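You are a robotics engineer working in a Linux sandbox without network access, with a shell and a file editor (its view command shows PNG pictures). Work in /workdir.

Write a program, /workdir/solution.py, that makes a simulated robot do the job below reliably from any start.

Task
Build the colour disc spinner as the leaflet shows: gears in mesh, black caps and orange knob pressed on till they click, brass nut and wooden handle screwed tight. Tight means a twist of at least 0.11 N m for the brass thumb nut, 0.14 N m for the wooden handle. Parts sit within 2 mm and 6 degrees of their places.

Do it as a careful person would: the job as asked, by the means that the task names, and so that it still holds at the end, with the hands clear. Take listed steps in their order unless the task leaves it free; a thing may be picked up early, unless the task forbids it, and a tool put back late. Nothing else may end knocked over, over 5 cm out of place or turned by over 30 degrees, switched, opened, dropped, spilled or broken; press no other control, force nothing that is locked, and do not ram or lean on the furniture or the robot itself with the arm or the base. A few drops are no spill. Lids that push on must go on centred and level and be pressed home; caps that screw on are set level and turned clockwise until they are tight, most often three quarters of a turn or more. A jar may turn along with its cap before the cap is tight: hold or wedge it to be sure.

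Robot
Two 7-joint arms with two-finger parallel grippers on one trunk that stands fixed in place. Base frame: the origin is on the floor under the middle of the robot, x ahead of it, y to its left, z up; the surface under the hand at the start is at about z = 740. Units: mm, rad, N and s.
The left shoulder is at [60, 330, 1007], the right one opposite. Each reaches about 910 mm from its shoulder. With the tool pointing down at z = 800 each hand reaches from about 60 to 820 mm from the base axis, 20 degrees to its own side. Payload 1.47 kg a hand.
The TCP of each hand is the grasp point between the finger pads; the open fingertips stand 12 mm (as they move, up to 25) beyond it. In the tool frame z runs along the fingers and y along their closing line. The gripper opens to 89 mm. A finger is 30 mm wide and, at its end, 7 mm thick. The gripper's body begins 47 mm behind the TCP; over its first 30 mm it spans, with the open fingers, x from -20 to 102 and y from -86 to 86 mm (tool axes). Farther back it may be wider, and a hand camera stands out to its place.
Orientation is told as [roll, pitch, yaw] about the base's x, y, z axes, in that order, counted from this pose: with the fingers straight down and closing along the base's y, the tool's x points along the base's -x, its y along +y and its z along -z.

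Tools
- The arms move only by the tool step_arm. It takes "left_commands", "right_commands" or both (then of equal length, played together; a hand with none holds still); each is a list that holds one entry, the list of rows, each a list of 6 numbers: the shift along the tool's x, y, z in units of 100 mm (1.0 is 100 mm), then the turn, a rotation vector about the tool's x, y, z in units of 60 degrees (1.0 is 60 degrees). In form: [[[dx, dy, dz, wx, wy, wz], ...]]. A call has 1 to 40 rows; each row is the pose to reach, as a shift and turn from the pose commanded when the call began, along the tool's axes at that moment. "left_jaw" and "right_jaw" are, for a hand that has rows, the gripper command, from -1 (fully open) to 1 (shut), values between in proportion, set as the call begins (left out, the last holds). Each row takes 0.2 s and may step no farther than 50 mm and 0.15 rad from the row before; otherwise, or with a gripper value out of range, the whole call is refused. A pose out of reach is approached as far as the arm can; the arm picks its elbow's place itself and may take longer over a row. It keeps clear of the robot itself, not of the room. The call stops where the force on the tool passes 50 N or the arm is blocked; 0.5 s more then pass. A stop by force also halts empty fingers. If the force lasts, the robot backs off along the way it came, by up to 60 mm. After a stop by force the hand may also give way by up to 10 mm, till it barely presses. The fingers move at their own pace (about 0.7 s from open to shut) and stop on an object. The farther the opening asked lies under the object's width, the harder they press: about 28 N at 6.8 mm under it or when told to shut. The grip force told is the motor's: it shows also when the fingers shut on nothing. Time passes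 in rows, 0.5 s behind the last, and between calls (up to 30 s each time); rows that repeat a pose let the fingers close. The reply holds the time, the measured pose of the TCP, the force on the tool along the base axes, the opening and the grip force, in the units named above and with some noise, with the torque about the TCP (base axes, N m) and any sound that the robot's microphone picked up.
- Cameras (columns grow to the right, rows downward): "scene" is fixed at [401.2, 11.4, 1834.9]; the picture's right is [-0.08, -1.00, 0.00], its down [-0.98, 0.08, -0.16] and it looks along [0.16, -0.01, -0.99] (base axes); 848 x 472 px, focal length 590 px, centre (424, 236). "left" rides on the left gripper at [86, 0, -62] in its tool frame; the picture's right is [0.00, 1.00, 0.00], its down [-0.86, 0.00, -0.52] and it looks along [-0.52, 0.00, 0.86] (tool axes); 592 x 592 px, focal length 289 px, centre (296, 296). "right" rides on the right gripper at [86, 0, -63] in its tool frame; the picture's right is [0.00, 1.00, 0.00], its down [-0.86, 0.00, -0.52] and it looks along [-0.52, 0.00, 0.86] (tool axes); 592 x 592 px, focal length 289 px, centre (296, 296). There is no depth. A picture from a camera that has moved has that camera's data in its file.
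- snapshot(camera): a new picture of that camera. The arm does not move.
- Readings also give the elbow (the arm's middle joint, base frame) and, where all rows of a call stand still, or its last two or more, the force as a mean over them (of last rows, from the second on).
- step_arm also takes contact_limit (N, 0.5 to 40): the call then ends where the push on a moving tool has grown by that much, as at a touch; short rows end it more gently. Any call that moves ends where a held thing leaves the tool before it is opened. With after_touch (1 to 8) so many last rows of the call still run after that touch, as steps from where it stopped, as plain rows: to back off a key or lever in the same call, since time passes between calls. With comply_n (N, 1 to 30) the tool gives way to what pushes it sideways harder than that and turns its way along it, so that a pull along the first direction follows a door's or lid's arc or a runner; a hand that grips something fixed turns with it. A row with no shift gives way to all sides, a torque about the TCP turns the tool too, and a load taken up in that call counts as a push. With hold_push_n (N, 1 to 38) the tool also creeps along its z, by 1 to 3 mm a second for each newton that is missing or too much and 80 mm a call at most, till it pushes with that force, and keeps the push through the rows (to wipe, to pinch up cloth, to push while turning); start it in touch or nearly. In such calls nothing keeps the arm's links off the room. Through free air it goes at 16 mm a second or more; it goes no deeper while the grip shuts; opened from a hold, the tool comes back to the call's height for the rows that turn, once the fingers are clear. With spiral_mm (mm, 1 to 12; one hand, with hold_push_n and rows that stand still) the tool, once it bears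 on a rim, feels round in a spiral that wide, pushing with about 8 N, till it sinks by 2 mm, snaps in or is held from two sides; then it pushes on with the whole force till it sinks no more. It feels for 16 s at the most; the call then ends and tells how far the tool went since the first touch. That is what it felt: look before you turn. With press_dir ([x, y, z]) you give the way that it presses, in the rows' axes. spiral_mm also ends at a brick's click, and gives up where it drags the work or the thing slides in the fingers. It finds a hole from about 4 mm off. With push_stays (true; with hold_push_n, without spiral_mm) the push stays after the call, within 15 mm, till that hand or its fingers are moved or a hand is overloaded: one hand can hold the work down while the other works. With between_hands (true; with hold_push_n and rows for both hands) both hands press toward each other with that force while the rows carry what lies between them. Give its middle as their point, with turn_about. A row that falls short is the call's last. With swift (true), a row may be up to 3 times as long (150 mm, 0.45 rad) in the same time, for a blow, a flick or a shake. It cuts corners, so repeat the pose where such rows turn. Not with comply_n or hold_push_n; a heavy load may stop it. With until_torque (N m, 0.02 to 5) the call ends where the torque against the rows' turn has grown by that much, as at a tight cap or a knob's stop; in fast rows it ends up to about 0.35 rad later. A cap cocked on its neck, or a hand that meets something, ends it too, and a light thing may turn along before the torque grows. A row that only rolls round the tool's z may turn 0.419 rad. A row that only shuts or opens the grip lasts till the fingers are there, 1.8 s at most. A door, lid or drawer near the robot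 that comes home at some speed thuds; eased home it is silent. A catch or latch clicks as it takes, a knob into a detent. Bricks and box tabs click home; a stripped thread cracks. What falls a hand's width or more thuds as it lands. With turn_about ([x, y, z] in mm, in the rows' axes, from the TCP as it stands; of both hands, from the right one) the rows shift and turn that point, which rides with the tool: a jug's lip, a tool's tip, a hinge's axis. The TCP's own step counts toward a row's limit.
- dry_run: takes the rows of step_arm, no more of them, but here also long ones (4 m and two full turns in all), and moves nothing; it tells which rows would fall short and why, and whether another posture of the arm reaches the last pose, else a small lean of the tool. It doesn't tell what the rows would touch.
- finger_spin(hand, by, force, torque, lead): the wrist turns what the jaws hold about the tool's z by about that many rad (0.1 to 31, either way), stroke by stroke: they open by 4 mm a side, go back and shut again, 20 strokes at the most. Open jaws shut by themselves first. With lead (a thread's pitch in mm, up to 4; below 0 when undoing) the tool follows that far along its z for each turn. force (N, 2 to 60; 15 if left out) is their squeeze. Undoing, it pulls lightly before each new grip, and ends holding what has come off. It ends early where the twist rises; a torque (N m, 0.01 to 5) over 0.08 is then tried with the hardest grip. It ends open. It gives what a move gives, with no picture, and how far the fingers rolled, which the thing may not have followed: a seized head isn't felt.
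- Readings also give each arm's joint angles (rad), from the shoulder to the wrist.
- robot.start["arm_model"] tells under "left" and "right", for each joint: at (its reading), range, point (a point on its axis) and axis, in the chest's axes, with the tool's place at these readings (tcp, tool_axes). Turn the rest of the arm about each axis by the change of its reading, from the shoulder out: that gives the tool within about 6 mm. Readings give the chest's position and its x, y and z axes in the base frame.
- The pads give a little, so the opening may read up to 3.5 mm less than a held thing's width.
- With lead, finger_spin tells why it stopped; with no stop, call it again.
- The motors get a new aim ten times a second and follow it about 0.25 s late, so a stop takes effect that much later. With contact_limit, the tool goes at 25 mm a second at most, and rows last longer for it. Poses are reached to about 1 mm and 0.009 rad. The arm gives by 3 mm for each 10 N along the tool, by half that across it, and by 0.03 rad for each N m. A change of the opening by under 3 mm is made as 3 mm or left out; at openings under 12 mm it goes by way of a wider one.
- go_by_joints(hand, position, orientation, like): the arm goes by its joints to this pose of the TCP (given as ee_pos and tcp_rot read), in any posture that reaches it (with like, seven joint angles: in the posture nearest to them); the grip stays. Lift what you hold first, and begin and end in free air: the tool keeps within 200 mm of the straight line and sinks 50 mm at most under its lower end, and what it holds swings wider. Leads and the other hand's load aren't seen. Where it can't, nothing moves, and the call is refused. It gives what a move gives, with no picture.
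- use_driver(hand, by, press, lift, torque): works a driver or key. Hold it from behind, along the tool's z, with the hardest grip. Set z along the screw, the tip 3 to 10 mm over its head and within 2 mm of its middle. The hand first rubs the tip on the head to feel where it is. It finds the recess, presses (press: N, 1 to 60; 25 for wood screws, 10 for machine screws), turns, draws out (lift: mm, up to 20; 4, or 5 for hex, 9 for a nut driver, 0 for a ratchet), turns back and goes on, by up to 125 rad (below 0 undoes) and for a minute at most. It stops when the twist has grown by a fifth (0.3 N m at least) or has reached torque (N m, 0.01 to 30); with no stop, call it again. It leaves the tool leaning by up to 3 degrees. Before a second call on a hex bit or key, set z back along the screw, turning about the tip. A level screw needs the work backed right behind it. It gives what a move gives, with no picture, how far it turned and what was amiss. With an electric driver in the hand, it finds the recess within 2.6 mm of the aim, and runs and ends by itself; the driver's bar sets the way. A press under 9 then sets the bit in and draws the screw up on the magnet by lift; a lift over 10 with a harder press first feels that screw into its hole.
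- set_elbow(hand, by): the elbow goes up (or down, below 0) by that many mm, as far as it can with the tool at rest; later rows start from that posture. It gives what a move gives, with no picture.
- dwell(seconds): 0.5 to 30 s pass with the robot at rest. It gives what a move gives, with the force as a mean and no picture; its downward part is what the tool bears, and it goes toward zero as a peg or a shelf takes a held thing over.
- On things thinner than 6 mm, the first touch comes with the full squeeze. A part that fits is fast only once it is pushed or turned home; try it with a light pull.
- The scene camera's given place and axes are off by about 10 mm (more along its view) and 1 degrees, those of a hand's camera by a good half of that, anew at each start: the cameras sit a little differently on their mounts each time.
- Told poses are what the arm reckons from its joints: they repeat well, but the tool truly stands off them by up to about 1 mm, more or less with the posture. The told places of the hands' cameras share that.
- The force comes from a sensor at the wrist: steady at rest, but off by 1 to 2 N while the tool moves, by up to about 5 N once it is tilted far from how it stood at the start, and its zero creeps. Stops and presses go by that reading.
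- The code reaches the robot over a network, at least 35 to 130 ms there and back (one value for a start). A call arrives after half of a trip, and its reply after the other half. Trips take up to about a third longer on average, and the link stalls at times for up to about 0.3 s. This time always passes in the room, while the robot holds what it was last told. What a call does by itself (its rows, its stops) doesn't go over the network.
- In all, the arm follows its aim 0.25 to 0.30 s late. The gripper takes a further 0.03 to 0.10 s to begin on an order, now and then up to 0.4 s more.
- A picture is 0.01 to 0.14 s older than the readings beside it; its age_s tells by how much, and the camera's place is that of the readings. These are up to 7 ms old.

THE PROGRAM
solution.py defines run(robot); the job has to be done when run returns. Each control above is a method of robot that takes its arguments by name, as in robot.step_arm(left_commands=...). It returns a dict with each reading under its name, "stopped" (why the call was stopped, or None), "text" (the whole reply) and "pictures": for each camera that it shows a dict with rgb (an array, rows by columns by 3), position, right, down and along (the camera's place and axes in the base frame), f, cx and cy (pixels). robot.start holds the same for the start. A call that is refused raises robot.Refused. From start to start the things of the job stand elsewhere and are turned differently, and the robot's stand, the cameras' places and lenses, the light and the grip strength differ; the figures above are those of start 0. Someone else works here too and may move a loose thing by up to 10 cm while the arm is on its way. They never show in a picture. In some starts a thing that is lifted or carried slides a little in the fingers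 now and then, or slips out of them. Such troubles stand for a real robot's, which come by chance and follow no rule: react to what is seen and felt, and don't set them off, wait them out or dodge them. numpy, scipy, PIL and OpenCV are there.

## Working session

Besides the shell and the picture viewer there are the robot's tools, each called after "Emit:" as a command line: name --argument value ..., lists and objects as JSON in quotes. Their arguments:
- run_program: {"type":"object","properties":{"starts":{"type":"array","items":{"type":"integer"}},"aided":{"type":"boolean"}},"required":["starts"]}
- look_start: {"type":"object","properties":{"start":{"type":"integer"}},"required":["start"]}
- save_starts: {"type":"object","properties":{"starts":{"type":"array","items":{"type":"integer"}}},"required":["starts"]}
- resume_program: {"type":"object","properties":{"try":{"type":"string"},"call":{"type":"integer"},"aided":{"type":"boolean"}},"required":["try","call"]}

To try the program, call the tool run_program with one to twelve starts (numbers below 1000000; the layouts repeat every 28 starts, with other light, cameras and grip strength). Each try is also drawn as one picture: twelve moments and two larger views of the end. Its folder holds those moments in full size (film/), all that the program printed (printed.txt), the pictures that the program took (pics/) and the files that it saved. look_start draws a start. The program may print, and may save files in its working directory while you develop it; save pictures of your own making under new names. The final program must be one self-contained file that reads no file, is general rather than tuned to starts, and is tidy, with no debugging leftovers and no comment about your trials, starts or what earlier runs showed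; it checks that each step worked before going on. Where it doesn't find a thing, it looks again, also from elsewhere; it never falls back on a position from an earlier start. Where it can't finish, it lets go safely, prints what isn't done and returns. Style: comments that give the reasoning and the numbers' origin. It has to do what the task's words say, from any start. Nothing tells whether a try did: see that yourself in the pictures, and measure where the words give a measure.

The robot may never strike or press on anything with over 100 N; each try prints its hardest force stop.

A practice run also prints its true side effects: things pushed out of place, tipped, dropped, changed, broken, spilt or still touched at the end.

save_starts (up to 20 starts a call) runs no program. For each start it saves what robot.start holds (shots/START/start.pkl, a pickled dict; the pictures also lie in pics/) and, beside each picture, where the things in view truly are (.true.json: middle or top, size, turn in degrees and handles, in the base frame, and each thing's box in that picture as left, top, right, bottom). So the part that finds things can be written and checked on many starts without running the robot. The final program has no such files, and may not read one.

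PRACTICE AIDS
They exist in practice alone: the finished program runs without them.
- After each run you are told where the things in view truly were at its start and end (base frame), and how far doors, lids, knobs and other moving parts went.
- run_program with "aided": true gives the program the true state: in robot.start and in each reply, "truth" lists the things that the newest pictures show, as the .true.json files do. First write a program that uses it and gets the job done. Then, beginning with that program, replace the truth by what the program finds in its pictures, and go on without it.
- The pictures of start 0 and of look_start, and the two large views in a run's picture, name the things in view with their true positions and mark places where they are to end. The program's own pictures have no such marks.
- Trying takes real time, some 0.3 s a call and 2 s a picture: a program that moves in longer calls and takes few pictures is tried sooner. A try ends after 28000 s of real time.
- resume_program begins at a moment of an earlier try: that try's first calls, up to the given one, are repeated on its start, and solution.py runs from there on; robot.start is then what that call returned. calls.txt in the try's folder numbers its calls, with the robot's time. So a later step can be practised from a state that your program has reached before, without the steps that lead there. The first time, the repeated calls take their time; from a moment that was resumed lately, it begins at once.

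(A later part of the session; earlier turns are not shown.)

```bash
cd /workdir; W=190 dev/lg 028_start113 | grep -A22 "tall grey spacer on" | grep -v "^        " | head -30; echo; W=190 dev/lg 028_start123 | grep -A32 "white spacer on the long" | grep -v "^        " | head -40;  W=190 dev/lg 028_start124 | grep -A32 "nut on the long" | grep -v "^        " | head -20
```

```text
[ 264.9 #99] attempt =========== tall grey spacer on the first axle
[ 264.9 #99] inspect tall grey spacer [537.37 328.19 765.09] tilt 0 az 177 yaw 0.0 s=0.64
[ 279.4 #105]   !! inspect it isn't at [537. 328. 765.]
[ 282.4 #106] survey 
[ 313.9 #134]   -> survey 
[ 313.9 #134] inspect tall grey spacer [611.08 273.41 765.07] tilt 0 az -130 yaw -0.0 s=0.59
[ 346.8 #140]   -> inspect tall grey spacer [611.66 272.8  765.14] tilt 0 az -143 yaw -0.0 s=0.60| true d=[-0.34  0.8  -0.86] tilt 0 yaw -166.0 foot 756.0 cpu 0.6
[ 346.8 #140] take left [611.57 272.74 782.96] off-vertical 0 grip [ 0.    0.   27.82] slant [ 0.  0. -1.] lean None cost 1.0 gap 34
[ 356.8 #146] aim_at yaw 132 grip [ 0.29  0.   28.26] [0. 0.] 180.0 pin [384.62 -36.41 811.64]
[ 361.4 #148]   -> aim_at grip [ 0.17 -0.09 28.12] [-0.03 -0.  ] 180.0 pin [384.65 -35.74 811.92] base yaw 90.23| true d=[ 0.81  0.1  -0.42] tilt 0 yaw 116.0 foot 825.0 cpu 0.2
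[ 363.4 #150] slide_on to 762.0
[ 375.3 #155]   -> slide_on underside [384.21 -36.41 761.28] above -0.7 cpu 0.0
[ 378.0 #157] confirm fast True
[ 379.5 #159]   -> refit_mounted tall grey spacer d=[ 0.01 -0.01  0.19] yaw 131.6->131.6 s=0.47 | true d=[-0.17  0.06 -0.86] tilt 0 yaw 116.0 foot 762.0 cpu 0.0
[ 379.5 #159] attempt =========== short white spacer on the middle axle
[ 379.5 #159] inspect short white spacer [583.86 409.91 760.36] tilt 0 az -146 yaw -0.0 s=0.52
[ 388.5 #163]   -> inspect short white spacer [584.64 409.78 760.45] tilt 0 az 178 yaw 0.0 s=0.53| true d=[-0.36  0.78 -0.55] tilt 0 yaw 36.0 foot 756.0 cpu 0.5
[ 388.5 #163] take left [584.53 409.78 782.26] off-vertical 0 grip [ 0.    0.   26.82] slant [ 0.  0. -1.] lean None cost 3.5 gap 30
[ 397.2 #169] aim_at yaw 108 grip [ 0.19  0.   26.35] [0. 0.] 180.0 pin [383.8   27.06 811.64]
[ 404.9 #171]   -> aim_at grip [ 0.23 -0.02 26.4 ] [-0.01  0.  ] 180.0 pin [383.79  27.58 811.49] base yaw 90.04| true d=[ 0.16  0.72 -1.09] tilt 0 yaw -80.0 foot 825.0 cpu 0.4
[ 406.9 #173] slide_on to 762.0
[ 412.1 #174]   -> slide_on underside [383.69  27.5  761.4 ] above -0.6 cpu 0.0
[ 414.4 #176] confirm fast True

[ 405.7 #168] attempt =========== short white spacer on the long axle
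[ 405.7 #168] inspect short white spacer [651.73 312.37 760.28] tilt 0 az 137 yaw -0.0 s=0.61
[ 415.9 #172]   -> inspect short white spacer [651.87 312.72 760.55] tilt 0 az -176 yaw -0.0 s=0.51| true d=[ 0.87 -0.28 -0.45] tilt 0 yaw -87.0 foot 756.0 cpu 0.5
[ 415.9 #172] take left [651.81 312.71 782.36] off-vertical 0 grip [ 0.    0.   26.82] slant [ 0.  0. -1.] lean None cost 3.5 gap 34
[ 419.6 #174]   !! take it doesn't look as expected from over the grasp
[ 421.1 #175] inspect short white spacer [651.87 312.72 760.55] tilt 0 az -176 yaw -0.0 s=0.51
[ 428.9 #179]   !! inspect it isn't at [652. 313. 761.]
[ 431.8 #180] survey 
[ 462.1 #208]   -> survey 
[ 462.1 #208] inspect short white spacer [634.57 215.66 760.28] tilt 0 az -108 yaw 0.0 s=0.53
[ 484.1 #214]   -> inspect short white spacer [634.55 216.24 760.57] tilt 0 az 177 yaw 0.0 s=0.51| true d=[ 0.55 -0.76 -0.43] tilt 0 yaw -91.0 foot 756.0 cpu 0.5
[ 484.1 #214] take left [634.48 216.24 782.38] off-vertical 0 grip [ 0.    0.   26.82] slant [ 0.  0. -1.] lean None cost 3.5 gap 34
[ 493.4 #220] aim_at yaw 144 grip [-0.19  0.   26.73] [0. 0.] 180.0 pin [399.94  80.85 845.47]
[ 496.1 #222]   -> aim_at grip [-0.2   0.08 26.72] [-0.01  0.  ] -180.0 pin [400.06  80.98 845.75] base yaw 89.16| true d=[ 0.16 -0.1   0.38] tilt 0 yaw -127.0 foot 859.0 cpu 0.2
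[ 498.1 #224] slide_on to 777.7
[ 507.5 #227]   -> slide_on underside [399.7   81.21 775.49] above -2.3 cpu 0.0
[ 510.4 #229] confirm fast True
[ 512.0 #231]   -> refit_mounted short white spacer d=[-0.06 -0.11  0.67] yaw 144.0->144.0 s=0.70 | true d=[-0.03 -0.64 -0.77] tilt 0 yaw -129.0 foot 762.0 cpu 0.0
[ 512.0 #231] attempt =========== yellow double gear on the middle axle
[ 512.0 #231] inspect yellow double gear [713.21 215.99 770.6 ] tilt 0 az 118 yaw 16.9 s=0.86
[ 519.5 #235]   -> inspect yellow double gear [713.38 216.3  770.56] tilt 0 az 142 yaw 16.8 s=0.82| true d=[ 0.38  0.3  -0.44] tilt 0 yaw 17.0 foot 756.0 cpu 0.8
[ 519.5 #235] take left [713.32 216.34 802.38] off-vertical 0 grip [ 0.    0.   46.82] slant [ 0.  0. -1.] lean None cost 2.8 gap 34
[ 531.8 #241] aim_at yaw 144 grip [-0.16  0.   46.44] [-0. -0.] -61.8 pin [399.2   27.37 811.73]
[ 536.3 #243]   -> aim_at grip [ 0.02  0.02 46.62] [-0.05 -0.03] -62.2 pin [398.86  27.1  812.27] base yaw 89.25| true d=[-0.13  0.14 -0.12] tilt 0 yaw 26.0 foot 854.0 cpu 0.3
[ 539.2 #245] slide_on to 772.0
[ 543.8 #246]   -> slide_on underside [399.48  27.03 771.78] above -0.2 cpu 0.0
[ 545.9 #248] confirm fast True
[ 546.9 #250]   -> refit_mounted yellow double gear d=[-0.04 -0.03  0.3 ] yaw 26.1->26.3 s=0.85 | true d=[ 0.29 -0.14 -0.81] tilt 0 yaw 26.0 foot 772.0 cpu 0.1
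[ 546.9 #250] attempt =========== green pinion on the long axle
[ 546.9 #250] inspect green pinion [531.01 402.02 755.02] tilt 101 az 178 yaw 175.1 s=0.72
[ 559.1 #255]   -> inspect green pinion [530.83 402.46 755.35] tilt 101 az 178 yaw 106.9 s=0.69| true d=[-0.17  0.46 -0.65] tilt 100 yaw -98.0 foot 723.0 cpu 0.9
[ 559.1 #255] take left [522.23 408.53 775.53] off-vertical 34 grip [-26.08   0.    33.16] slant [ 0.94  0.   -0.34] lean -70 cost 12.1 gap 40
[ 570.5 #261] stage {}
[ 982.1 #453] attempt =========== brass nut on the long axle
[ 982.1 #453] inspect brass nut [ 620.05 -376.12  763.24] tilt 0 az 79 yaw 0.0 s=0.64
[ 991.3 #457]   !! inspect it isn't at [ 620. -376.  763.]
[ 994.4 #458] survey 
[1031.0 #488]   -> survey 
[1031.0 #488] inspect brass nut [ 601.51 -296.64  762.79] tilt 0 az -71 yaw -0.0 s=0.66
[1045.4 #492]   -> inspect brass nut [ 602.33 -296.9   763.21] tilt 0 az -47 yaw -0.0 s=0.73| true d=[-0.67 -0.9   0.21] tilt 0 yaw -51.0 foot 756.0 cpu 0.4
[1045.4 #492] take right [ 602.36 -296.93  782.88] off-vertical 0 grip [ 0.    0.   27.17] slant [ 0.  0. -1.] lean None cost 2.3 gap 40
[1059.0 #499] survey 
[1093.6 #528]   -> survey 
[1093.6 #528] inspect brass nut [ 598.57 -303.1   763.02] tilt 0 az -86 yaw -0.0 s=0.69
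[1107.9 #532]   -> inspect brass nut [ 598.76 -303.38  763.17] tilt 0 az -53 yaw -0.0 s=0.76| true d=[-0.24 -1.38  0.17] tilt 0 yaw -41.0 foot 756.0 cpu 0.4
[1107.9 #532] take right [ 598.79 -303.42  782.84] off-vertical 0 grip [ 0.    0.   27.17] slant [ 0.  0. -1.] lean None cost 2.3 gap 40
[1120.1 #538] aim_at yaw 228 grip [ 0.21  0.   26.93] [0. 0.] 180.0 pin [401.33  82.22 844.63]
[1125.2 #540]   -> aim_at grip [-0.06  0.03 26.62] [-0. -0.] -180.0 pin [401.66  82.3  845.64] base yaw 89.26| true d=[-0.27 -0.91 -0.22] tilt 1 yaw 67.0 foot 859.0 cpu 0.4
[1127.3 #542] slide_on to 835.0
[1129.1 #543]   -> slide_on underside [402.17  81.94 841.08] above 6.1 cpu 0.0
[1284.6 #548] confirm fast True
[1286.2 #550]   -> refit_mounted brass nut d=[-0.17 -0.08  1.69] yaw -131.7->-131.7 s=0.60 | true d=[ 0.1   1.75 -0.07] tilt 0 yaw 73.0 foot 835.0 cpu 0.0
[1291.1 #552]   -> refit_mounted brass nut d=[ 0.07 -0.26 -0.41] yaw -131.7->-131.7 s=0.66 | true d=[ 0.41 -0.41 -0.77] tilt 0 yaw 73.0 foot 835.0 cpu 0.0
```

Emit:
run_program --starts '[128,129,130,132,133,135,136,137,138]' --aided true

```text
start 128: the program ran to its end; ended at 1273 s after 525 calls; force stops 0; side effects: none; picture: runs/029_start128/film.png
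truly, at the start (base frame, mm): spinner base middle [652.0, -148.0, 793.0], turned 171.0 degrees; short white spacer middle [642.0, 253.0, 761.0], turned -36.0 degrees; short white spacer middle [657.0, 161.0, 761.0], turned -54.0 degrees; tall grey spacer middle [588.0, 256.0, 766.0], turned 115.0 degrees; yellow double gear middle [746.0, 82.0, 771.0], turned 56.0 degrees; green pinion middle [589.0, 137.0, 787.0], turned 105.0 degrees; red crank gear middle [778.0, 245.0, 767.0], turned -173.0 degrees; rainbow disc middle [692.0, -321.0, 763.0], turned -95.0 degrees; black axle cap middle [813.0, -360.0, 749.0], turned -59.0 degrees; black axle cap middle [599.0, -277.0, 763.0], turned 99.0 degrees; orange crank knob middle [783.0, -399.0, 764.0], turned -131.0 degrees; brass thumb nut middle [645.0, -483.0, 763.0], turned 46.0 degrees; wooden handle middle [737.0, -434.0, 769.0], turned 9.0 degrees; blue cloth middle [661.0, -608.0, 766.0], its own corners [[783.0, -605.0, 745.0], [676.0, -645.0, 745.0], [540.0, -635.0, 764.0], [673.0, -615.0, 792.0]], 20% lying open
truly, at the end (base frame, mm): spinner base middle [400.0, 0.0, 793.0], turned 90.0 degrees; short white spacer middle [400.0, 82.0, 767.0], turned -65.0 degrees; yellow double gear middle [400.0, 28.0, 787.0], turned -71.0 degrees; green pinion middle [400.0, 82.0, 803.0], turned 140.0 degrees; red crank gear middle [400.0, -35.0, 793.0], turned 180.0 degrees; rainbow disc middle [401.0, 82.0, 827.0], turned -40.0 degrees; black axle cap middle [400.0, 28.0, 810.0], turned -54.0 degrees; black axle cap middle [400.0, -35.0, 810.0], turned -148.0 degrees; orange crank knob middle [432.0, -35.0, 805.0], turned -125.0 degrees; brass thumb nut middle [400.0, 83.0, 843.0], turned 49.0 degrees; wooden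 handle middle [400.0, -122.0, 800.0], turned -64.0 degrees; gear parts board middle [684.0, 186.0, 748.0], turned -95.0 degrees; disc parts board middle [676.0, -385.0, 748.0], turned -87.0 degrees; orange t-shirt middle [695.0, 455.0, 746.0], its own corners (two of the hem, then the upper outer ends) [[861.0, 579.0, 742.0], [528.0, 579.0, 742.0], [626.0, 476.0, 745.0], [763.0, 472.0, 745.0]], the middle of its top edge [695.0, 555.0, 746.0], 49% lying open; blue cloth middle [661.0, -608.0, 766.0], its own corners [[783.0, -605.0, 745.0], [676.0, -645.0, 745.0], [540.0, -635.0, 764.0], [673.0, -615.0, 792.0]], 20% lying open
wooden handle on the stud: it slipped out of the fingers
red crank gear on the first axle: the fingers shut to 0 mm instead of 24 mm
red crank gear on the first axle: it isn't at [778. 246. 766.]
black cap on the middle axle: the right hand was stopped on its way: stopped in row 12 (right hand): the held thing left the tool; the commanded pose is now the measured one
The spinner is built.

start 129: the program ran to its end; ended at 1174 s after 464 calls; force stops 0; side effects: none; picture: runs/029_start129/film.png
truly, at the start (base frame, mm): spinner base middle [655.0, 84.0, 793.0], turned -160.0 degrees; short white spacer middle [653.0, 433.0, 761.0], turned -118.0 degrees; short white spacer middle [669.0, 383.0, 761.0], turned 99.0 degrees; tall grey spacer middle [628.0, 350.0, 766.0], turned -126.0 degrees; yellow double gear middle [715.0, 268.0, 771.0], turned 57.0 degrees; green pinion middle [599.0, 420.0, 787.0], turned -47.0 degrees; red crank gear middle [791.0, 410.0, 767.0], turned 125.0 degrees; rainbow disc middle [711.0, -189.0, 763.0], turned -85.0 degrees; black axle cap middle [757.0, -333.0, 763.0],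 turned 142.0 degrees; black axle cap middle [571.0, -201.0, 763.0], turned 122.0 degrees; orange crank knob middle [572.0, -268.0, 764.0], turned -29.0 degrees; brass thumb nut middle [620.0, -217.0, 763.0], turned 61.0 degrees; wooden handle middle [668.0, -328.0, 769.0], turned 165.0 degrees; gear parts board middle [693.0, 335.0, 748.0], turned -86.0 degrees; disc parts board middle [675.0, -232.0, 748.0], turned -85.0 degrees
truly, at the end (base frame, mm): spinner base middle [399.0, -1.0, 793.0], turned 90.0 degrees; short white spacer middle [398.0, 81.0, 767.0], turned 44.0 degrees; yellow double gear middle [398.0, 27.0, 787.0], turned 19.0 degrees; green pinion middle [399.0, 81.0, 803.0], turned -100.0 degrees; red crank gear middle [399.0, -36.0, 793.0], turned 180.0 degrees; rainbow disc middle [399.0, 81.0, 827.0], turned -10.0 degrees; black axle cap middle [399.0, 27.0, 810.0], turned -128.0 degrees; black axle cap middle [399.0, -36.0, 810.0], turned 158.0 degrees; orange crank knob middle [431.0, -36.0, 805.0], turned -125.0 degrees; brass thumb nut middle [398.0, 81.0, 843.0], turned 50.0 degrees; wooden handle middle [399.0, -123.0, 800.0], turned -59.0 degrees; disc parts board middle [675.0, -232.0, 748.0], turned -85.0 degrees; gear parts board middle [693.0, 335.0, 748.0], turned -86.0 degrees; blue cloth middle [661.0, -459.0, 766.0], its own corners [[783.0, -455.0, 745.0], [675.0, -495.0, 745.0], [540.0, -485.0, 764.0], [673.0, -465.0, 792.0]], 20% lying open; grey tray middle [685.0, -485.0, 752.0], turned 180.0 degrees
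black cap on the middle axle: the fingers shut to 0 mm instead of 18 mm
black cap on the middle axle: it isn't at [ 757. -334.  764.]
The spinner is built.

start 130: the program ran to its end; ended at 999 s after 395 calls; force stops 0; side effects: none; picture: runs/029_start130/film.png
truly, at the start (base frame, mm): spinner base middle [659.0, 50.0, 793.0], turned -114.0 degrees; short white spacer middle [582.0, 445.0, 761.0], turned -75.0 degrees; short white spacer middle [530.0, 372.0, 745.0], turned 152.0 degrees; tall grey spacer middle [653.0, 314.0, 766.0], turned -159.0 degrees; yellow double gear middle [730.0, 278.0, 771.0], turned -90.0 degrees; green pinion middle [505.0, 275.0, 756.0], turned 89.0 degrees; red crank gear middle [705.0, 423.0, 767.0], turned 113.0 degrees; rainbow disc middle [720.0, -198.0, 763.0], turned -90.0 degrees; black axle cap middle [584.0, -250.0, 763.0], turned -74.0 degrees; black axle cap middle [768.0, -327.0, 763.0], turned -146.0 degrees; orange crank knob middle [589.0, -207.0, 764.0], turned -23.0 degrees; brass thumb nut middle [600.0, -322.0, 763.0], turned 35.0 degrees; wooden handle middle [640.0, -200.0, 769.0], turned 150.0 degrees; blue cloth middle [661.0, -458.0, 766.0], its own corners [[783.0, -455.0, 745.0], [675.0, -495.0, 745.0], [540.0, -485.0, 764.0], [673.0, -465.0, 792.0]], 20% lying open; grey tray middle [685.0, -485.0, 752.0], turned -180.0 degrees
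truly, at the end (base frame, mm): spinner base middle [399.0, -2.0, 793.0], turned 89.0 degrees; short white spacer middle [400.0, 81.0, 767.0], turned -72.0 degrees; yellow double gear middle [399.0, 27.0, 787.0], turned -10.0 degrees; green pinion middle [400.0, 81.0, 803.0], turned -105.0 degrees; red crank gear middle [398.0, -37.0, 793.0], turned 178.0 degrees; rainbow disc middle [400.0, 81.0, 827.0], turned -104.0 degrees; black axle cap middle [399.0, -37.0, 810.0], turned 37.0 degrees; black axle cap middle [399.0, 27.0, 810.0], turned -42.0 degrees; orange crank knob middle [430.0, -38.0, 805.0], turned -152.0 degrees; brass thumb nut middle [400.0, 81.0, 843.0], turned 87.0 degrees; wooden handle middle [398.0, -124.0, 800.0], turned -85.0 degrees; disc parts board middle [680.0, -238.0, 748.0], turned -90.0 degrees; gear parts board middle [680.0, 338.0, 748.0], turned -90.0 degrees; blue cloth middle [661.0, -458.0, 766.0], its own corners [[783.0, -455.0, 745.0], [675.0, -495.0, 745.0], [540.0, -485.0, 764.0], [673.0, -465.0, 792.0]], 20% lying open; grey tray middle [685.0, -485.0, 752.0], turned -180.0 degrees
black cap on the middle axle: it isn't at [ 768. -327.  763.]
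The spinner is built.

start 132: the program ran to its end; ended at 1505 s after 551 calls; force stops 0; side effects: none; picture: runs/029_start132/film.png
truly, at the start (base frame, mm): spinner base middle [549.0, -50.0, 793.0], turned -101.0 degrees; short white spacer middle [581.0, 379.0, 745.0], turned -144.0 degrees; short white spacer middle [484.0, 178.0, 745.0], turned -3.0 degrees; tall grey spacer middle [486.0, 333.0, 750.0], turned 72.0 degrees; yellow double gear middle [680.0, 178.0, 771.0], turned -90.0 degrees; green pinion middle [548.0, 247.0, 787.0], turned -70.0 degrees; red crank gear middle [664.0, 314.0, 767.0], turned -64.0 degrees; rainbow disc middle [707.0, -285.0, 763.0], turned -90.0 degrees; black axle cap middle [672.0, -376.0, 763.0], turned -162.0 degrees; black axle cap middle [609.0, -363.0, 763.0], turned 80.0 degrees; orange crank knob middle [476.0, -374.0, 748.0], turned -20.0 degrees; brass thumb nut middle [592.0, -440.0, 763.0], turned -50.0 degrees; wooden handle middle [724.0, -410.0, 769.0], turned 93.0 degrees; blue cloth middle [611.0, -558.0, 766.0], its own corners [[733.0, -555.0, 745.0], [626.0, -595.0, 745.0], [490.0, -585.0, 764.0], [623.0, -565.0, 792.0]], 20% lying open; grey tray middle [635.0, -585.0, 752.0], turned -180.0 degrees; gear parts board middle [630.0, 238.0, 748.0], turned -90.0 degrees
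truly, at the end (base frame, mm): spinner base middle [382.0, -1.0, 793.0], turned 91.0 degrees; short white spacer middle [380.0, 82.0, 767.0], turned -89.0 degrees; yellow double gear middle [382.0, 27.0, 787.0], turned -86.0 degrees; green pinion middle [380.0, 81.0, 803.0], turned -149.0 degrees; red crank gear middle [383.0, -36.0, 793.0], turned -7.0 degrees; rainbow disc middle [380.0, 81.0, 827.0], turned 31.0 degrees; black axle cap middle [382.0, 27.0, 810.0], turned -68.0 degrees; black axle cap middle [383.0, -36.0, 810.0], turned 162.0 degrees; orange crank knob middle [351.0, -32.0, 805.0], turned 146.0 degrees; brass thumb nut middle [380.0, 82.0, 843.0], turned 15.0 degrees; wooden handle middle [385.0, -123.0, 800.0], turned -21.0 degrees; gear parts board middle [630.0, 238.0, 748.0], turned -90.0 degrees; disc parts board middle [630.0, -338.0, 748.0], turned -90.0 degrees; orange t-shirt middle [645.0, 505.0, 746.0], its own corners (two of the hem, then the upper outer ends) [[811.0, 629.0, 742.0], [478.0, 629.0, 742.0], [576.0, 526.0, 745.0], [713.0, 522.0, 745.0]], the middle of its top edge [645.0, 605.0, 746.0], 49% lying open; blue cloth middle [611.0, -558.0, 766.0], its own corners [[733.0, -555.0, 745.0], [626.0, -595.0, 745.0], [490.0, -585.0, 764.0], [623.0, -565.0, 792.0]], 20% lying open; grey tray middle [635.0, -585.0, 752.0], turned -180.0 degrees
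wooden handle on the stud: the right hand was stopped on its way: stopped in row 7 (right hand): the held thing left the tool; the commanded pose is now the measured one
wooden handle on the stud: it doesn't look as expected from over the grasp
wooden handle on the stud: it doesn't look as expected from over the grasp
wooden handle on the stud: it doesn't look as expected from over the grasp
wooden handle on the stud: the fingers shut to 0 mm instead of 26 mm
wooden handle on the stud: what looks like it at [ 700. -473.  781.] can't be taken
wooden handle on the stud: it isn't at [ 547. -466.  753.]
The spinner is built.

start 133: the program ran to its end; ended at 1017 s after 391 calls; force stops 0; side effects: none; picture: runs/029_start133/film.png
truly, at the start (base frame, mm): spinner base middle [544.0, -48.0, 793.0], turned -54.0 degrees; short white spacer middle [545.0, 340.0, 761.0], turned 85.0 degrees; short white spacer middle [526.0, 290.0, 761.0], turned -154.0 degrees; tall grey spacer middle [607.0, 382.0, 750.0], turned 16.0 degrees; yellow double gear middle [680.0, 178.0, 771.0], turned -90.0 degrees; green pinion middle [543.0, 154.0, 787.0], turned -22.0 degrees; red crank gear middle [715.0, 327.0, 767.0], turned 50.0 degrees; rainbow disc middle [707.0, -295.0, 763.0], turned -98.0 degrees; black axle cap middle [558.0, -404.0, 763.0], turned -64.0 degrees; black axle cap middle [620.0, -377.0, 763.0], turned -168.0 degrees; orange crank knob middle [540.0, -301.0, 764.0], turned -45.0 degrees; brass thumb nut middle [691.0, -419.0, 763.0], turned -165.0 degrees; wooden handle middle [847.0, -426.0, 753.0], turned 155.0 degrees; gear parts board middle [630.0, 238.0, 748.0], turned -90.0 degrees; orange t-shirt middle [645.0, 505.0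, 746.0], its own corners (two of the hem, then the upper outer ends) [[811.0, 629.0, 742.0], [478.0, 629.0, 742.0], [576.0, 526.0, 745.0], [713.0, 522.0, 745.0]], the middle of its top edge [645.0, 605.0, 746.0], 49% lying open
truly, at the end (base frame, mm): spinner base middle [382.0, -1.0, 793.0], turned 91.0 degrees; short white spacer middle [382.0, 82.0, 767.0], turned 70.0 degrees; yellow double gear middle [382.0, 28.0, 787.0], turned -116.0 degrees; green pinion middle [381.0, 82.0, 803.0], turned -92.0 degrees; red crank gear middle [383.0, -36.0, 793.0], turned -8.0 degrees; rainbow disc middle [382.0, 82.0, 827.0], turned -1.0 degrees; black axle cap middle [383.0, -36.0, 810.0], turned 3.0 degrees; black axle cap middle [382.0, 28.0, 810.0], turned -14.0 degrees; orange crank knob middle [351.0, -31.0, 805.0], turned 72.0 degrees; brass thumb nut middle [381.0, 82.0, 843.0], turned -26.0 degrees; wooden handle middle [384.0, -123.0, 800.0], turned -161.0 degrees; gear parts board middle [630.0, 238.0, 748.0], turned -90.0 degrees; disc parts board middle [630.0, -338.0, 748.0], turned -90.0 degrees; orange t-shirt middle [645.0, 505.0, 746.0], its own corners (two of the hem, then the upper outer ends) [[811.0, 629.0, 742.0], [478.0, 629.0, 742.0], [576.0, 526.0, 745.0], [713.0, 522.0, 745.0]], the middle of its top edge [645.0, 605.0, 746.0], 49% lying open; blue cloth middle [611.0, -558.0, 766.0], its own corners [[733.0, -555.0, 745.0], [626.0, -595.0, 745.0], [490.0, -585.0, 764.0], [623.0, -565.0, 792.0]], 20% lying open; grey tray middle [635.0, -585.0, 752.0], turned -180.0 degrees
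The spinner is built.

start 135: the program ran to its end; ended at 1043 s after 415 calls; force stops 0; side effects: none; picture: runs/029_start135/film.png
truly, at the start (base frame, mm): spinner base middle [670.0, -50.0, 793.0], turned -90.0 degrees; short white spacer middle [673.0, 306.0, 761.0], turned 172.0 degrees; short white spacer middle [605.0, 282.0, 750.0], turned 97.0 degrees; tall grey spacer middle [715.0, 197.0, 766.0], turned -84.0 degrees; yellow double gear middle [813.0, 148.0, 771.0], turned -110.0 degrees; green pinion middle [622.0, 181.0, 787.0], turned -68.0 degrees; red crank gear middle [829.0, 283.0, 767.0], turned 106.0 degrees; rainbow disc middle [770.0, -298.0, 763.0], turned -90.0 degrees; black axle cap middle [663.0, -328.0, 763.0], turned 140.0 degrees; black axle cap middle [625.0, -309.0, 763.0], turned -160.0 degrees; orange crank knob middle [782.0, -390.0, 764.0], turned -118.0 degrees; brass thumb nut middle [635.0, -224.0, 763.0], turned 180.0 degrees; wooden handle middle [587.0, -435.0, 753.0], turned -176.0 degrees
truly, at the end (base frame, mm): spinner base middle [398.0, 1.0, 793.0], turned 90.0 degrees; short white spacer middle [399.0, 84.0, 767.0], turned 91.0 degrees; yellow double gear middle [399.0, 30.0, 787.0], turned 166.0 degrees; green pinion middle [398.0, 84.0, 803.0], turned -148.0 degrees; red crank gear middle [399.0, -34.0, 793.0], turned -1.0 degrees; rainbow disc middle [398.0, 84.0, 827.0], turned -59.0 degrees; black axle cap middle [398.0, 30.0, 810.0], turned -112.0 degrees; black axle cap middle [398.0, -34.0, 810.0], turned -65.0 degrees; orange crank knob middle [367.0, -33.0, 805.0], turned 84.0 degrees; brass thumb nut middle [398.0, 84.0, 843.0], turned -127.0 degrees; wooden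 handle middle [399.0, -121.0, 800.0], turned 37.0 degrees; gear parts board middle [733.0, 268.0, 748.0], turned -97.0 degrees; disc parts board middle [730.0, -338.0, 748.0], turned -90.0 degrees; blue cloth middle [711.0, -558.0, 766.0], its own corners [[833.0, -555.0, 745.0], [726.0, -595.0, 745.0], [590.0, -585.0, 764.0], [723.0, -565.0, 792.0]], 20% lying open; orange t-shirt middle [745.0, 505.0, 746.0], its own corners (two of the hem, then the upper outer ends) [[911.0, 629.0, 742.0], [578.0, 629.0, 742.0], [676.0, 526.0, 745.0], [813.0, 522.0, 745.0]], the middle of its top edge [745.0, 605.0, 746.0], 49% lying open
The spinner is built.

start 136: the program ran to its end; ended at 1118 s after 457 calls; force stops 0; side effects: none; picture: runs/029_start136/film.png
truly, at the start (base frame, mm): spinner base middle [639.0, 168.0, 793.0], turned 1.0 degrees; short white spacer middle [799.0, 336.0, 750.0], turned 105.0 degrees; short white spacer middle [565.0, 348.0, 761.0], turned -89.0 degrees; tall grey spacer middle [610.0, 346.0, 766.0], turned 18.0 degrees; yellow double gear middle [693.0, 336.0, 771.0], turned 86.0 degrees; green pinion middle [606.0, 289.0, 787.0], turned 160.0 degrees; red crank gear middle [702.0, 455.0, 767.0], turned -81.0 degrees; rainbow disc middle [675.0, -74.0, 763.0], turned -170.0 degrees; black axle cap middle [696.0, -185.0, 763.0], turned 34.0 degrees; black axle cap middle [584.0, -128.0, 763.0], turned 88.0 degrees; orange crank knob middle [644.0, -177.0, 764.0], turned 64.0 degrees; brass thumb nut middle [704.0, -252.0, 763.0], turned -94.0 degrees; wooden handle middle [790.0, -190.0, 769.0], turned 118.0 degrees; disc parts board middle [683.0, -141.0, 748.0], turned -84.0 degrees
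truly, at the end (base frame, mm): spinner base middle [400.0, 0.0, 793.0], turned 90.0 degrees; short white spacer middle [400.0, 82.0, 767.0], turned 71.0 degrees; yellow double gear middle [399.0, 28.0, 787.0], turned 92.0 degrees; green pinion middle [400.0, 82.0, 803.0], turned 23.0 degrees; red crank gear middle [399.0, -35.0, 793.0], turned -174.0 degrees; rainbow disc middle [400.0, 82.0, 827.0], turned -157.0 degrees; black axle cap middle [400.0, 28.0, 810.0], turned 82.0 degrees; black axle cap middle [400.0, -35.0, 810.0], turned -110.0 degrees; orange crank knob middle [431.0, -32.0, 805.0], turned -110.0 degrees; brass thumb nut middle [399.0, 82.0, 843.0], turned -57.0 degrees; wooden handle middle [400.0, -122.0, 800.0], turned -76.0 degrees; blue cloth middle [661.0, -408.0, 766.0], its own corners [[783.0, -405.0, 745.0], [675.0, -445.0, 745.0], [540.0, -435.0, 764.0], [673.0, -415.0, 792.0]], 20% lying open; gear parts board middle [667.0, 394.0, 748.0], turned -81.0 degrees; disc parts board middle [683.0, -141.0, 748.0], turned -84.0 degrees; grey tray middle [685.0, -435.0, 752.0], turned -180.0 degrees
short white spacer on the long axle: the left hand was stopped on its way: stopped in row 12 (left hand): the held thing left the tool; the commanded pose is now the measured one
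black cap on the first axle: it has slid by 5 mm in the fingers
The spinner is built.

start 137: the program ran to its end; ended at 1023 s after 392 calls; force stops 0; side effects: none; picture: runs/029_start137/film.png
truly, at the start (base frame, mm): spinner base middle [610.0, -48.0, 793.0], turned 20.0 degrees; short white spacer middle [633.0, 163.0, 761.0], turned 70.0 degrees; short white spacer middle [678.0, 158.0, 761.0], turned 127.0 degrees; tall grey spacer middle [654.0, 272.0, 766.0], turned -64.0 degrees; yellow double gear middle [744.0, 215.0, 771.0], turned 97.0 degrees; green pinion middle [516.0, 247.0, 756.0], turned -93.0 degrees; red crank gear middle [735.0, 321.0, 767.0], turned -87.0 degrees; rainbow disc middle [749.0, -249.0, 763.0], turned 1.0 degrees; black axle cap middle [487.0, -212.0, 749.0], turned -55.0 degrees; black axle cap middle [588.0, -376.0, 763.0], turned -110.0 degrees; orange crank knob middle [558.0, -302.0, 748.0], turned 14.0 degrees; brass thumb nut middle [582.0, -432.0, 763.0], turned -78.0 degrees; wooden handle middle [747.0, -384.0, 769.0], turned -117.0 degrees; gear parts board middle [693.0, 263.0, 748.0], turned -87.0 degrees; disc parts board middle [680.0, -338.0, 748.0], turned -90.0 degrees
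truly, at the end (base frame, mm): spinner base middle [399.0, -2.0, 793.0], turned 89.0 degrees; short white spacer middle [400.0, 80.0, 767.0], turned 116.0 degrees; yellow double gear middle [400.0, 26.0, 787.0], turned 142.0 degrees; green pinion middle [401.0, 81.0, 803.0], turned 15.0 degrees; red crank gear middle [399.0, -37.0, 793.0], turned -172.0 degrees; rainbow disc middle [401.0, 80.0, 827.0], turned -75.0 degrees; black axle cap middle [399.0, -37.0, 810.0], turned 167.0 degrees; black axle cap middle [400.0, 26.0, 810.0], turned -18.0 degrees; orange crank knob middle [430.0, -33.0, 805.0], turned 24.0 degrees; brass thumb nut middle [401.0, 81.0, 843.0], turned 0.0 degrees; wooden handle middle [398.0, -124.0, 800.0], turned 92.0 degrees; disc parts board middle [680.0, -338.0, 748.0], turned -90.0 degrees; gear parts board middle [693.0, 263.0, 748.0], turned -87.0 degrees; blue cloth middle [661.0, -558.0, 766.0], its own corners [[783.0, -555.0, 745.0], [676.0, -595.0, 745.0], [540.0, -585.0, 764.0], [673.0, -565.0, 792.0]], 20% lying open; orange t-shirt middle [695.0, 505.0, 746.0], its own corners (two of the hem, then the upper outer ends) [[861.0, 629.0, 742.0], [528.0, 629.0, 742.0], [626.0, 526.0, 745.0], [763.0, 522.0, 745.0]], the middle of its top edge [695.0, 605.0, 746.0], 49% lying open
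The spinner is built.

start 138: the program ran to its end; ended at 1092 s after 406 calls; force stops 0; side effects: none; picture: runs/029_start138/film.png
truly, at the start (base frame, mm): spinner base middle [630.0, -67.0, 793.0], turned -153.0 degrees; short white spacer middle [647.0, 239.0, 761.0], turned -94.0 degrees; short white spacer middle [667.0, 188.0, 761.0], turned 53.0 degrees; tall grey spacer middle [544.0, 270.0, 750.0], turned 120.0 degrees; yellow double gear middle [575.0, 209.0, 771.0], turned -85.0 degrees; green pinion middle [610.0, 125.0, 787.0], turned 122.0 degrees; red crank gear middle [761.0, 264.0, 767.0], turned -149.0 degrees; rainbow disc middle [702.0, -367.0, 763.0], turned 13.0 degrees; black axle cap middle [583.0, -372.0, 763.0], turned 150.0 degrees; black axle cap middle [690.0, -501.0, 763.0], turned 111.0 degrees; orange crank knob middle [584.0, -498.0, 764.0], turned -135.0 degrees; brass thumb nut middle [644.0, -487.0, 763.0], turned -100.0 degrees; wooden handle middle [579.0, -429.0, 769.0], turned -54.0 degrees; gear parts board middle [684.0, 208.0, 748.0], turned -87.0 degrees
truly, at the end (base frame, mm): spinner base middle [399.0, 1.0, 793.0], turned 91.0 degrees; short white spacer middle [398.0, 83.0, 767.0], turned 119.0 degrees; yellow double gear middle [399.0, 29.0, 787.0], turned -56.0 degrees; green pinion middle [398.0, 83.0, 803.0], turned 89.0 degrees; red crank gear middle [400.0, -34.0, 793.0], turned -8.0 degrees; rainbow disc middle [397.0, 83.0, 827.0], turned 180.0 degrees; black axle cap middle [400.0, -34.0, 810.0], turned 156.0 degrees; black axle cap middle [399.0, 29.0, 810.0], turned 128.0 degrees; orange crank knob middle [368.0, -30.0, 805.0], turned 55.0 degrees; brass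 thumb nut middle [398.0, 83.0, 843.0], turned -72.0 degrees; wooden handle middle [401.0, -121.0, 800.0], turned -112.0 degrees; gear parts board middle [684.0, 208.0, 748.0], turned -87.0 degrees; disc parts board middle [677.0, -388.0, 748.0], turned -85.0 degrees; orange t-shirt middle [695.0, 455.0, 746.0], its own corners (two of the hem, then the upper outer ends) [[861.0, 579.0, 742.0], [528.0, 579.0, 742.0], [626.0, 476.0, 745.0], [763.0, 472.0, 745.0]], the middle of its top edge [695.0, 555.0, 746.0], 49% lying open
base: it slipped out of the fingers
The spinner is built.
```

```bash
cd /workdir; sed -n '/wooden handle on the stud/,/tall grey spacer on/p' runs/029_start132/log.txt | grep -vE "^        (short|tall|yellow|green|red|rainbow|black|orange|brass|mount|leaf|shirt|board|base)|view [0-9]+ survey| step | go_b|basefit" | cut -c1-220 | head -70
```

```text
[ 111.6 #57] attempt =========== wooden handle on the stud
[ 111.6 #57] inspect wooden handle [ 723.68 -410.54  768.72] tilt 90 az 3 yaw -84.2 s=0.64
[ 126.0 #61]       view 19 inspect
[ 133.4 #64]       view 20 inspect
[ 133.4 #64]   -> inspect wooden handle [ 724.66 -410.42  769.36] tilt 90 az 3 yaw 80.3 s=0.54| true d=[ 0.66 -0.42  0.36] tilt 90 yaw 93.0 foot 756.0 cpu 2.1
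[ 133.4 #64] take right [ 708.86 -405.58  790.43] off-vertical 21 grip [-15.59   0.    26.78] slant [ 0.97  0.   -0.26] lean -70 cost 14.8 gap 40
[ 139.3 #66]       view 21 take
[ 139.3 #66]       hoverfit [-0.8  -0.17 -0.67] s=0.64 weakest 0.48
[ 145.4 #70] stage {}
[ 158.7 #74] inspect wooden handle [ 370.14 -259.97  777.95] tilt 5 az 101 yaw -79.8 s=0.54
[ 162.4 #76]       view 22 inspect
[ 170.6 #80]       view 23 inspect
[ 170.6 #80]   -> inspect wooden handle [ 370.55 -262.81  778.1 ] tilt 0 az 102 yaw 0.0 s=0.48| true d=[-0.45  0.19  1.1 ] tilt 0 yaw -155.0 foot 740.0 cpu 0.6
[ 170.6 #80] take right [ 370.52 -262.69  809.97] off-vertical 0 grip [ 0.    0.   69.37] slant [ 0.  0. -1.] lean None cost -0.9 gap 40
[ 177.4 #82]       view 24 take
[ 177.4 #82]       hoverfit [-0.21  0.83 -0.08] s=0.44 weakest 0.35
[ 183.7 #86] aim_at yaw 216 grip [-0.2  0.  69.7] [0. 0.] 180.0 pin [ 386.01 -121.3   774.66]
[ 185.6 #87]   !! aim_at the right hand was stopped on its way: stopped in row 7 (right hand): the held thing left the tool; the commanded pose is now the measured one
[ 185.6 #87] survey 
[ 302.4 #136]   -> survey 
        tray [ 634.52 -586.28  752.5 ] tilt 0 az -107 yaw -179.9 s=0.75
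        wooden handle [ 690.85 -470.62  752.8 ] tilt 90 az -180 yaw 93.8 s=0.27
[ 302.4 #136] inspect wooden handle [ 690.85 -470.62  752.8 ] tilt 90 az -180 yaw 93.8 s=0.27
[ 339.8 #140]       view 44 inspect
[ 347.2 #143]       view 45 inspect
[ 347.2 #143]   -> inspect wooden handle [ 676.91 -472.87  775.58] tilt 89 az -180 yaw -64.1 s=0.30 propped| true d=[ 306.91 -221.87   -1.42] tilt 0 yaw -143.0 foot 740.0 cpu 4.8
[ 347.2 #143] take right [ 663.41 -465.98  787.92] off-vertical 55 grip [22.24  0.   48.17] slant [-0.64  0.   -0.77] lean 35 cost 11.7 gap 32
[ 357.0 #145]       view 46 take
[ 357.0 #145]       hoverfit [-1.1  -2.53 -0.66] s=0.10 weakest 0.04
[ 357.0 #145]   !! take it doesn't look as expected from over the grasp
[ 358.8 #146] inspect wooden handle [ 676.91 -472.87  775.58] tilt 89 az -180 yaw -64.1 s=0.30 propped
[ 361.7 #148]       view 47 inspect
[ 369.1 #151]       view 48 inspect
[ 369.1 #151]   -> inspect wooden handle [ 685.79 -472.85  779.24] tilt 90 az 0 yaw 91.5 s=0.34 propped| true d=[ 315.79 -221.85    2.24] tilt 0 yaw -143.0 foot 740.0 cpu 4.4
[ 369.1 #151] take right [ 687.86 -472.85  797.76] off-vertical 15 grip [-33.42   0.    28.12] slant [ 0.97  0.   -0.26] lean -70 cost 11.7 gap 32
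[ 382.6 #154]       view 49 take
[ 382.6 #154]       hoverfit [-1.9  -0.04 -3.12] s=0.40 weakest 0.29
[ 382.6 #154]   !! take it doesn't look as expected from over the grasp
[ 383.9 #155] inspect wooden handle [ 685.79 -472.85  779.24] tilt 90 az 0 yaw 91.5 s=0.34 propped
[ 385.5 #157]       view 50 inspect
[ 392.9 #160]       view 51 inspect
[ 392.9 #160]   -> inspect wooden handle [ 697.08 -472.92  780.46] tilt 89 az -0 yaw 58.5 s=0.33 propped| true d=[ 327.08 -221.92    3.46] tilt 0 yaw -143.0 foot 740.0 cpu 4.6
[ 392.9 #160] take right [ 698.99 -463.67  796.51] off-vertical 33 grip [-33.42   0.    28.12] slant [ 0.97  0.   -0.26] lean -70 cost 11.7 gap 40
[ 406.6 #163]       view 52 take
[ 406.6 #163]       hoverfit [ 0.95 -1.41 -0.13] s=0.12 weakest 0.04
[ 406.6 #163]   !! take it doesn't look as expected from over the grasp
[ 408.2 #164] inspect wooden handle [ 697.08 -472.92  780.46] tilt 89 az -0 yaw 58.5 s=0.33 propped
[ 410.2 #166]       view 53 inspect
[ 417.6 #169]       view 54 inspect
[ 417.6 #169]   -> inspect wooden handle [ 700.43 -472.94  780.72] tilt 90 az 0 yaw -104.4 s=0.31 propped| true d=[ 330.43 -221.94    3.72] tilt 0 yaw -143.0 foot 740.0 cpu 4.5
[ 417.6 #169] take right [ 694.25 -472.94  799.61] off-vertical 10 grip [-34.07   0.    13.16] slant [0.98 0.   0.17] lean -10 cost 21.0 gap 32
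[ 433.1 #172]       view 55 take
[ 433.1 #172]       hoverfit [-0.24 -0.34 -0.95] s=0.53 weakest 0.40
[ 439.0 #176]   !! take the fingers shut to 0 mm instead of 26 mm
[ 440.8 #177] survey 
[ 555.0 #227]   -> survey 
        tray [ 634.82 -585.57  752.5 ] tilt 0 az -143 yaw -179.8 s=0.74
        wooden handle [ 546.55 -466.23  752.85] tilt 90 az -178 yaw -88.5 s=0.29
[ 555.0 #227] inspect wooden handle [ 546.55 -466.23  752.85] tilt 90 az -178 yaw -88.5 s=0.29
[ 598.6 #231]       view 75 inspect
[ 606.0 #234]       view 76 inspect
[ 606.0 #234]   !! inspect it isn't at [ 547. -466.  753.]
[ 613.0 #235] survey 
[ 649.2 #265]   -> survey 
        tray [ 635.7  -586.14  752.5 ] tilt 0 az -136 yaw -179.8 s=0.72
        wooden handle [ 369.71 -249.97  777.5 ] tilt 1 az 23 yaw -0.1 s=0.44
[ 649.2 #265] inspect wooden handle [ 369.71 -249.97  777.5 ] tilt 1 az 23 yaw -0.1 s=0.44
[ 681.9 #267]       view 90 inspect
[ 686.9 #269]       view 91 inspect
[ 686.9 #269]   -> inspect wooden handle [ 369.71 -250.64  778.04] tilt 0 az 81 yaw 0.0 s=0.48| true d=[-0.29  0.36  1.04] tilt 0 yaw -143.0 foot 740.0 cpu 0.5
```

```bash
cd /workdir; sed -n 1,95p src/70_bench.py; sed -n 215,330p src/40_find.py
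```

```text
# ---------------------------------------------------------------------------------------------
# The table: looking it over and moving above it
# ---------------------------------------------------------------------------------------------

# Where the left hand stands to photograph its half of the table (x, y, yaw in degrees). The right
# hand mirrors that but for the first place, where the wall is too near. From 280 mm up, every
# part is then seen from two or more sides.
SURVEY = [(545, 620, 180), (515, 420, 180), (675, 400, 180), (675, 140, 170), (517, 130, 160),
          (570, -10, 150), (375, 180, 180)]
FURNITURE = [BOARD, BOARD, TRAY, LEAFLET, SHIRT]
CRUISE = 90.0                    # no loose part stands taller: the pinion on a board reaches 78 mm


class Bench:
    """The two hands, and what is known of the things on the table. One hand works at a time."""

    def __init__(self, robot):
        self.link = Link(robot)
        self.hands = Hand(self.link, "left"), Hand(self.link, "right")
        self.things, self.base, self.refuted, self.surveys = [], None, [], 0
        self.stale = True        # whether something may be where it isn't known to be

    @property
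    def mounted(self):
        return [t for t in self.things if t.mounted]

    def loose(self, kind):
        return [t for t in self.things if t.kind is kind and not t.mounted]

    def besides(self, thing):
        return [t for t in self.things if t is not thing]

    def hands_for(self, spot):
        """The hands that can work at a spot, the nearer one first."""
        hands = sorted(self.hands, key=lambda hand: -hand.side * spot[1])
        return hands if abs(spot[1]) < 180 else hands[:1]

    @staticmethod
    def cloud(hand, gap=None):
        """The hand with what it carries, at its present opening and at gap."""
        gaps = {round(g) for g in (hand.gap, gap) if g is not None}
        load = part_cloud(hand.part.kind, hand.hold.grip) if hand.part else []
        return [patch for g in gaps for patch in hand_cloud(g)] + load

    def travel(self, hand, goal, gap=None, floor=CRUISE):
        if hand.side * hand.reading("elbow")[1] > 520:      # the arm is 80 mm thick there
            hand.use("set_elbow", by=150)
        poses = route(hand, goal, self.cloud(hand, gap), self.things, floor)
        if not poses:
            raise NoWay(f"the {hand.name} hand finds no free way to {goal.p.round()}")
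        if stopped := hand.follow(poses, gap):
            self.stale = True
            raise Trouble(f"the {hand.name} hand was stopped on its way: {stopped}")

    def park(self, hand):
        rest = Pose([400, 450 * hand.side, 1000], attitude(150 * DEG * hand.side))
        if norm(hand.aim.p - rest.p) > 10:
            self.travel(hand, rest)
            if hand.twist > 0.3:
                hand.untwist()

    def fly(self, hand, goal, gap=None, floor=CRUISE):
        """Takes a hand to a pose through free air, once the other one is out of the way."""
        self.park(self.hands[hand is self.hands[0]])
        if hand.twist > 1 and not hand.part:
            self.park(hand)
        self.travel(hand, goal, gap, floor)

    def rise(self, hand, height):
        """Straight up, till the hand and what it carries are this high over the table."""
        lack = height - lowest(hand.aim, self.cloud(hand))
        return hand.shift(lack * UP, step=15) if lack > 1 else None

    def survey(self, sought=None):
        """Photographs the whole table and finds anew all that isn't mounted yet. Each further
        survey looks from other places. The kind that is needed now is sought harder."""
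        nudge = [vec(0, 0, 0), vec(-25, 55, -25), vec(-10, -55, -25)][self.surveys % 3]
        views = []
        for hand in self.hands:
            shots = []
            for x, y, yaw in SURVEY[hand.side < 0:]:
                with suppress(NoWay):
                    self.fly(hand, Pose((vec(x, y, 930) + nudge) * (1, hand.side, 1),
                                        attitude(yaw * DEG * hand.side, -22 * DEG)), WIDE)
                    shots.append(hand.shoot())
            if hand.mount is MOUNT:
                narrow = []
                for _ in range(2):
                    hand.shift(vec(20, 60 * hand.side, 20), 24)
                    hand.set_gap(24)
                    narrow.append(hand.shoot())
                hand.mount = calibrate([shots, narrow])
                hand.gains = white_balance([picture for picture, _, _ in shots])

    def judged(pose, propped, doubt=0.0, floor=None):
        """A part can't hang in the air beside its support, nor stick in another thing, but for
        the cloth, which gives, and the disc, which rocks on its square."""
        part = refine(kind, pose, views, others, propped)
        hull = part.pose @ kind.shape.hull
        sunk = -min([0, hull[:, 2].min() - TABLE] + [
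            t.distance(hull).min() for t in near(things, spot, 2 * kind.size)
            if t.kind not in (SHIRT, DISC)])
        afloat = floor is not None and floor.outside(part.middle) > 2
        part.score -= doubt + 0.04 * max(sunk - 2, 0) + 0.2 * afloat
        return part

    shifts = grid([18 if kind.height > 25 else 10] * 2 + [0], 2)
    floors = {t.pose.p[2] + t.kind.deck: t for t in things if t.kind.deck and t.outside(spot) < 15}
    if all(t.outside(spot) > -15 for t in things if t.kind in (BOARD, BASE)):
        floors[TABLE] = None
    ways = [(tilt, level, 0, False) for tilt in kind.tilts for level in floors]
    if any(abs(t.outside(spot)) < kind.size + 5 for t in things):
        ways += [(tilt, min(floors), rise, True) for tilt in kind.props for rise in (0, 5)]
    found = []
    for tilt, level, rise, propped in ways:
        starts = [Pose(at_height(spot - R @ kind.middle,
                                 level + rise - (kind.shape.hull @ R[2]).min()), R)
                  for R in tilted_poses(kind, tilt * DEG, along)]
        found += [judged(pose, propped, floor=floors[level] if level > TABLE + 6 else None)
                  for pose in search(kind.shape, starts, shifts, views, 2, others, kind.colours)]
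    if tumbled:
        found += [judged(pose, True, 0.05) for pose in tumbled_poses(kind, spot, views, others)]
    return max(found, key=lambda t: t.score)


def seek(kind, count, spots, views, things, refuted, tumbled=False):
    """The best finds of so many parts of a kind at these (spot, yaw), which are tried in turn till
    there are enough good ones. refuted: finds that a close look didn't bear out; they come last."""
    tried = []
    for spot, yaw in spots:
        part = locate(kind, spot, views, things, yaw if kind is HANDLE else None, tumbled)
        part.score -= sum(0.15 for t in refuted
                          if t.kind is kind and norm(t.middle - part.middle) < 15)
        twins = [t for t in tried if norm(t.middle - part.middle) < 12]
        if all(t.score < part.score for t in twins):
            tried = [t for t in tried if t not in twins] + [part]
        if sum(t.score > 0.52 for t in tried) >= count:
            break
    return sorted(tried, key=lambda t: -t.score)[:count]


def table_plan(views, height):
    return Plan(views, vec(560, 0, height), (360, 700), 2)


def find_parts(kinds, views, things, refuted, before=()):
    """Seeks loose parts of these kinds, where they were before and then all over the table but
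    for the things that are known. Parts score from 0.4 up, look-alikes under that."""
    plan, found = table_plan(views, TABLE + 18), []
    for kind in dict.fromkeys(kinds):
        known = things + found
        solid = [t for t in known if t.kind not in (BOARD, SHIRT, BASE)]
        spots = [(t.middle, bearing(t.pose.axis)) for t in before if t.kind is kind]
        spots += [s for s in plan.spots(kind, 60) if all(t.outside(s[0]) > 1 for t in solid)]
        finds = seek(kind, kinds.count(kind), spots[:10 + len(refuted)], views, known, refuted)
        found += [t for t in finds if t.score > 0.36]
    return found


def coloured_spots(kind, views, things, middle):
    """Places in the space over and around the base, best first, that show a kind's colour from
    all sides. A line of sight that a known thing blocks has no say."""
    step = max(kind.footprint[1] / 6, 4)
    cells = grid((140, 210, 50), step)
    points, shape = middle + 55 * UP + cells, [len(np.unique(cells[:, i])) for i in (1, 0, 2)]
    things = near(things, middle, 250)
    free = np.all([t.distance(points) > 1 for t in things], 0)
    votes, count = np.zeros(len(points)), np.ones(len(points))
    for view in views:
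        seen = np.flatnonzero(free & (np.abs(view.project(points) - view.centre) < 290).all(1))
        seen = seen[view.sample(view.project(points[seen]), view.open_pixels) > 0.5]
        for t in things:
            eye = t.pose.local(view.camera.p)
            seen = seen[~t.kind.shape.hides(eye, t.pose.local(points[seen]))]
        votes[seen] += view.sample(view.project(points[seen]), view.tint(kind.colours))
        count[seen] += 1
    share, blur = ((votes / count) ** 2).reshape(shape), kind.size / step / 2
    score = ndimage.gaussian_filter(share, blur) - ndimage.gaussian_filter(share, 2 * blur)
    peaks = (score == ndimage.maximum_filter(score, int(4 * blur) | 1)).ravel() & free
    return points[peaks][np.argsort(-score.ravel()[peaks])]


def find_stray(kind, views, things, refuted, base):
    """Seeks a part that may have fallen anywhere, even among the gears. A poor match is worth a
    close look too."""
    more = len(refuted)
    on_table = table_plan(views, TABLE + 18).spots(kind, 12 + more)
    mark = WHITE if kind is DISC else kind            # the disc has the colours of all around it
    near_base = [(p, None) for p in coloured_spots(mark, views, things, base.pose.p)[:4 + more]]
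    finds = (seek(kind, 1, on_table, views, things, refuted)
             + seek(kind, 1, near_base + on_table[:2], views, things, refuted, True))
    return [t for t in sorted(finds, key=lambda t: -t.score)[:1] if t.score > 0.15]


def find_flat_things(kinds, views, known, before=()):
    """The base and the other large things on the table, as far as the pictures show them."""
    high, low = (Plan(views, vec(600, 0, TABLE + z), (400, 840), 4) for z in (20, 2))
    things = []
    for kind in kinds:
        plan = low if kind in (LEAFLET, SHIRT) else high
        thing = find_flat(kind, plan, views, known + things, before)
        if thing and thing.score > (0.15 if kind is SHIRT else 0.3):    # the shirt's edges are soft
            things.append(thing)
    return things
```

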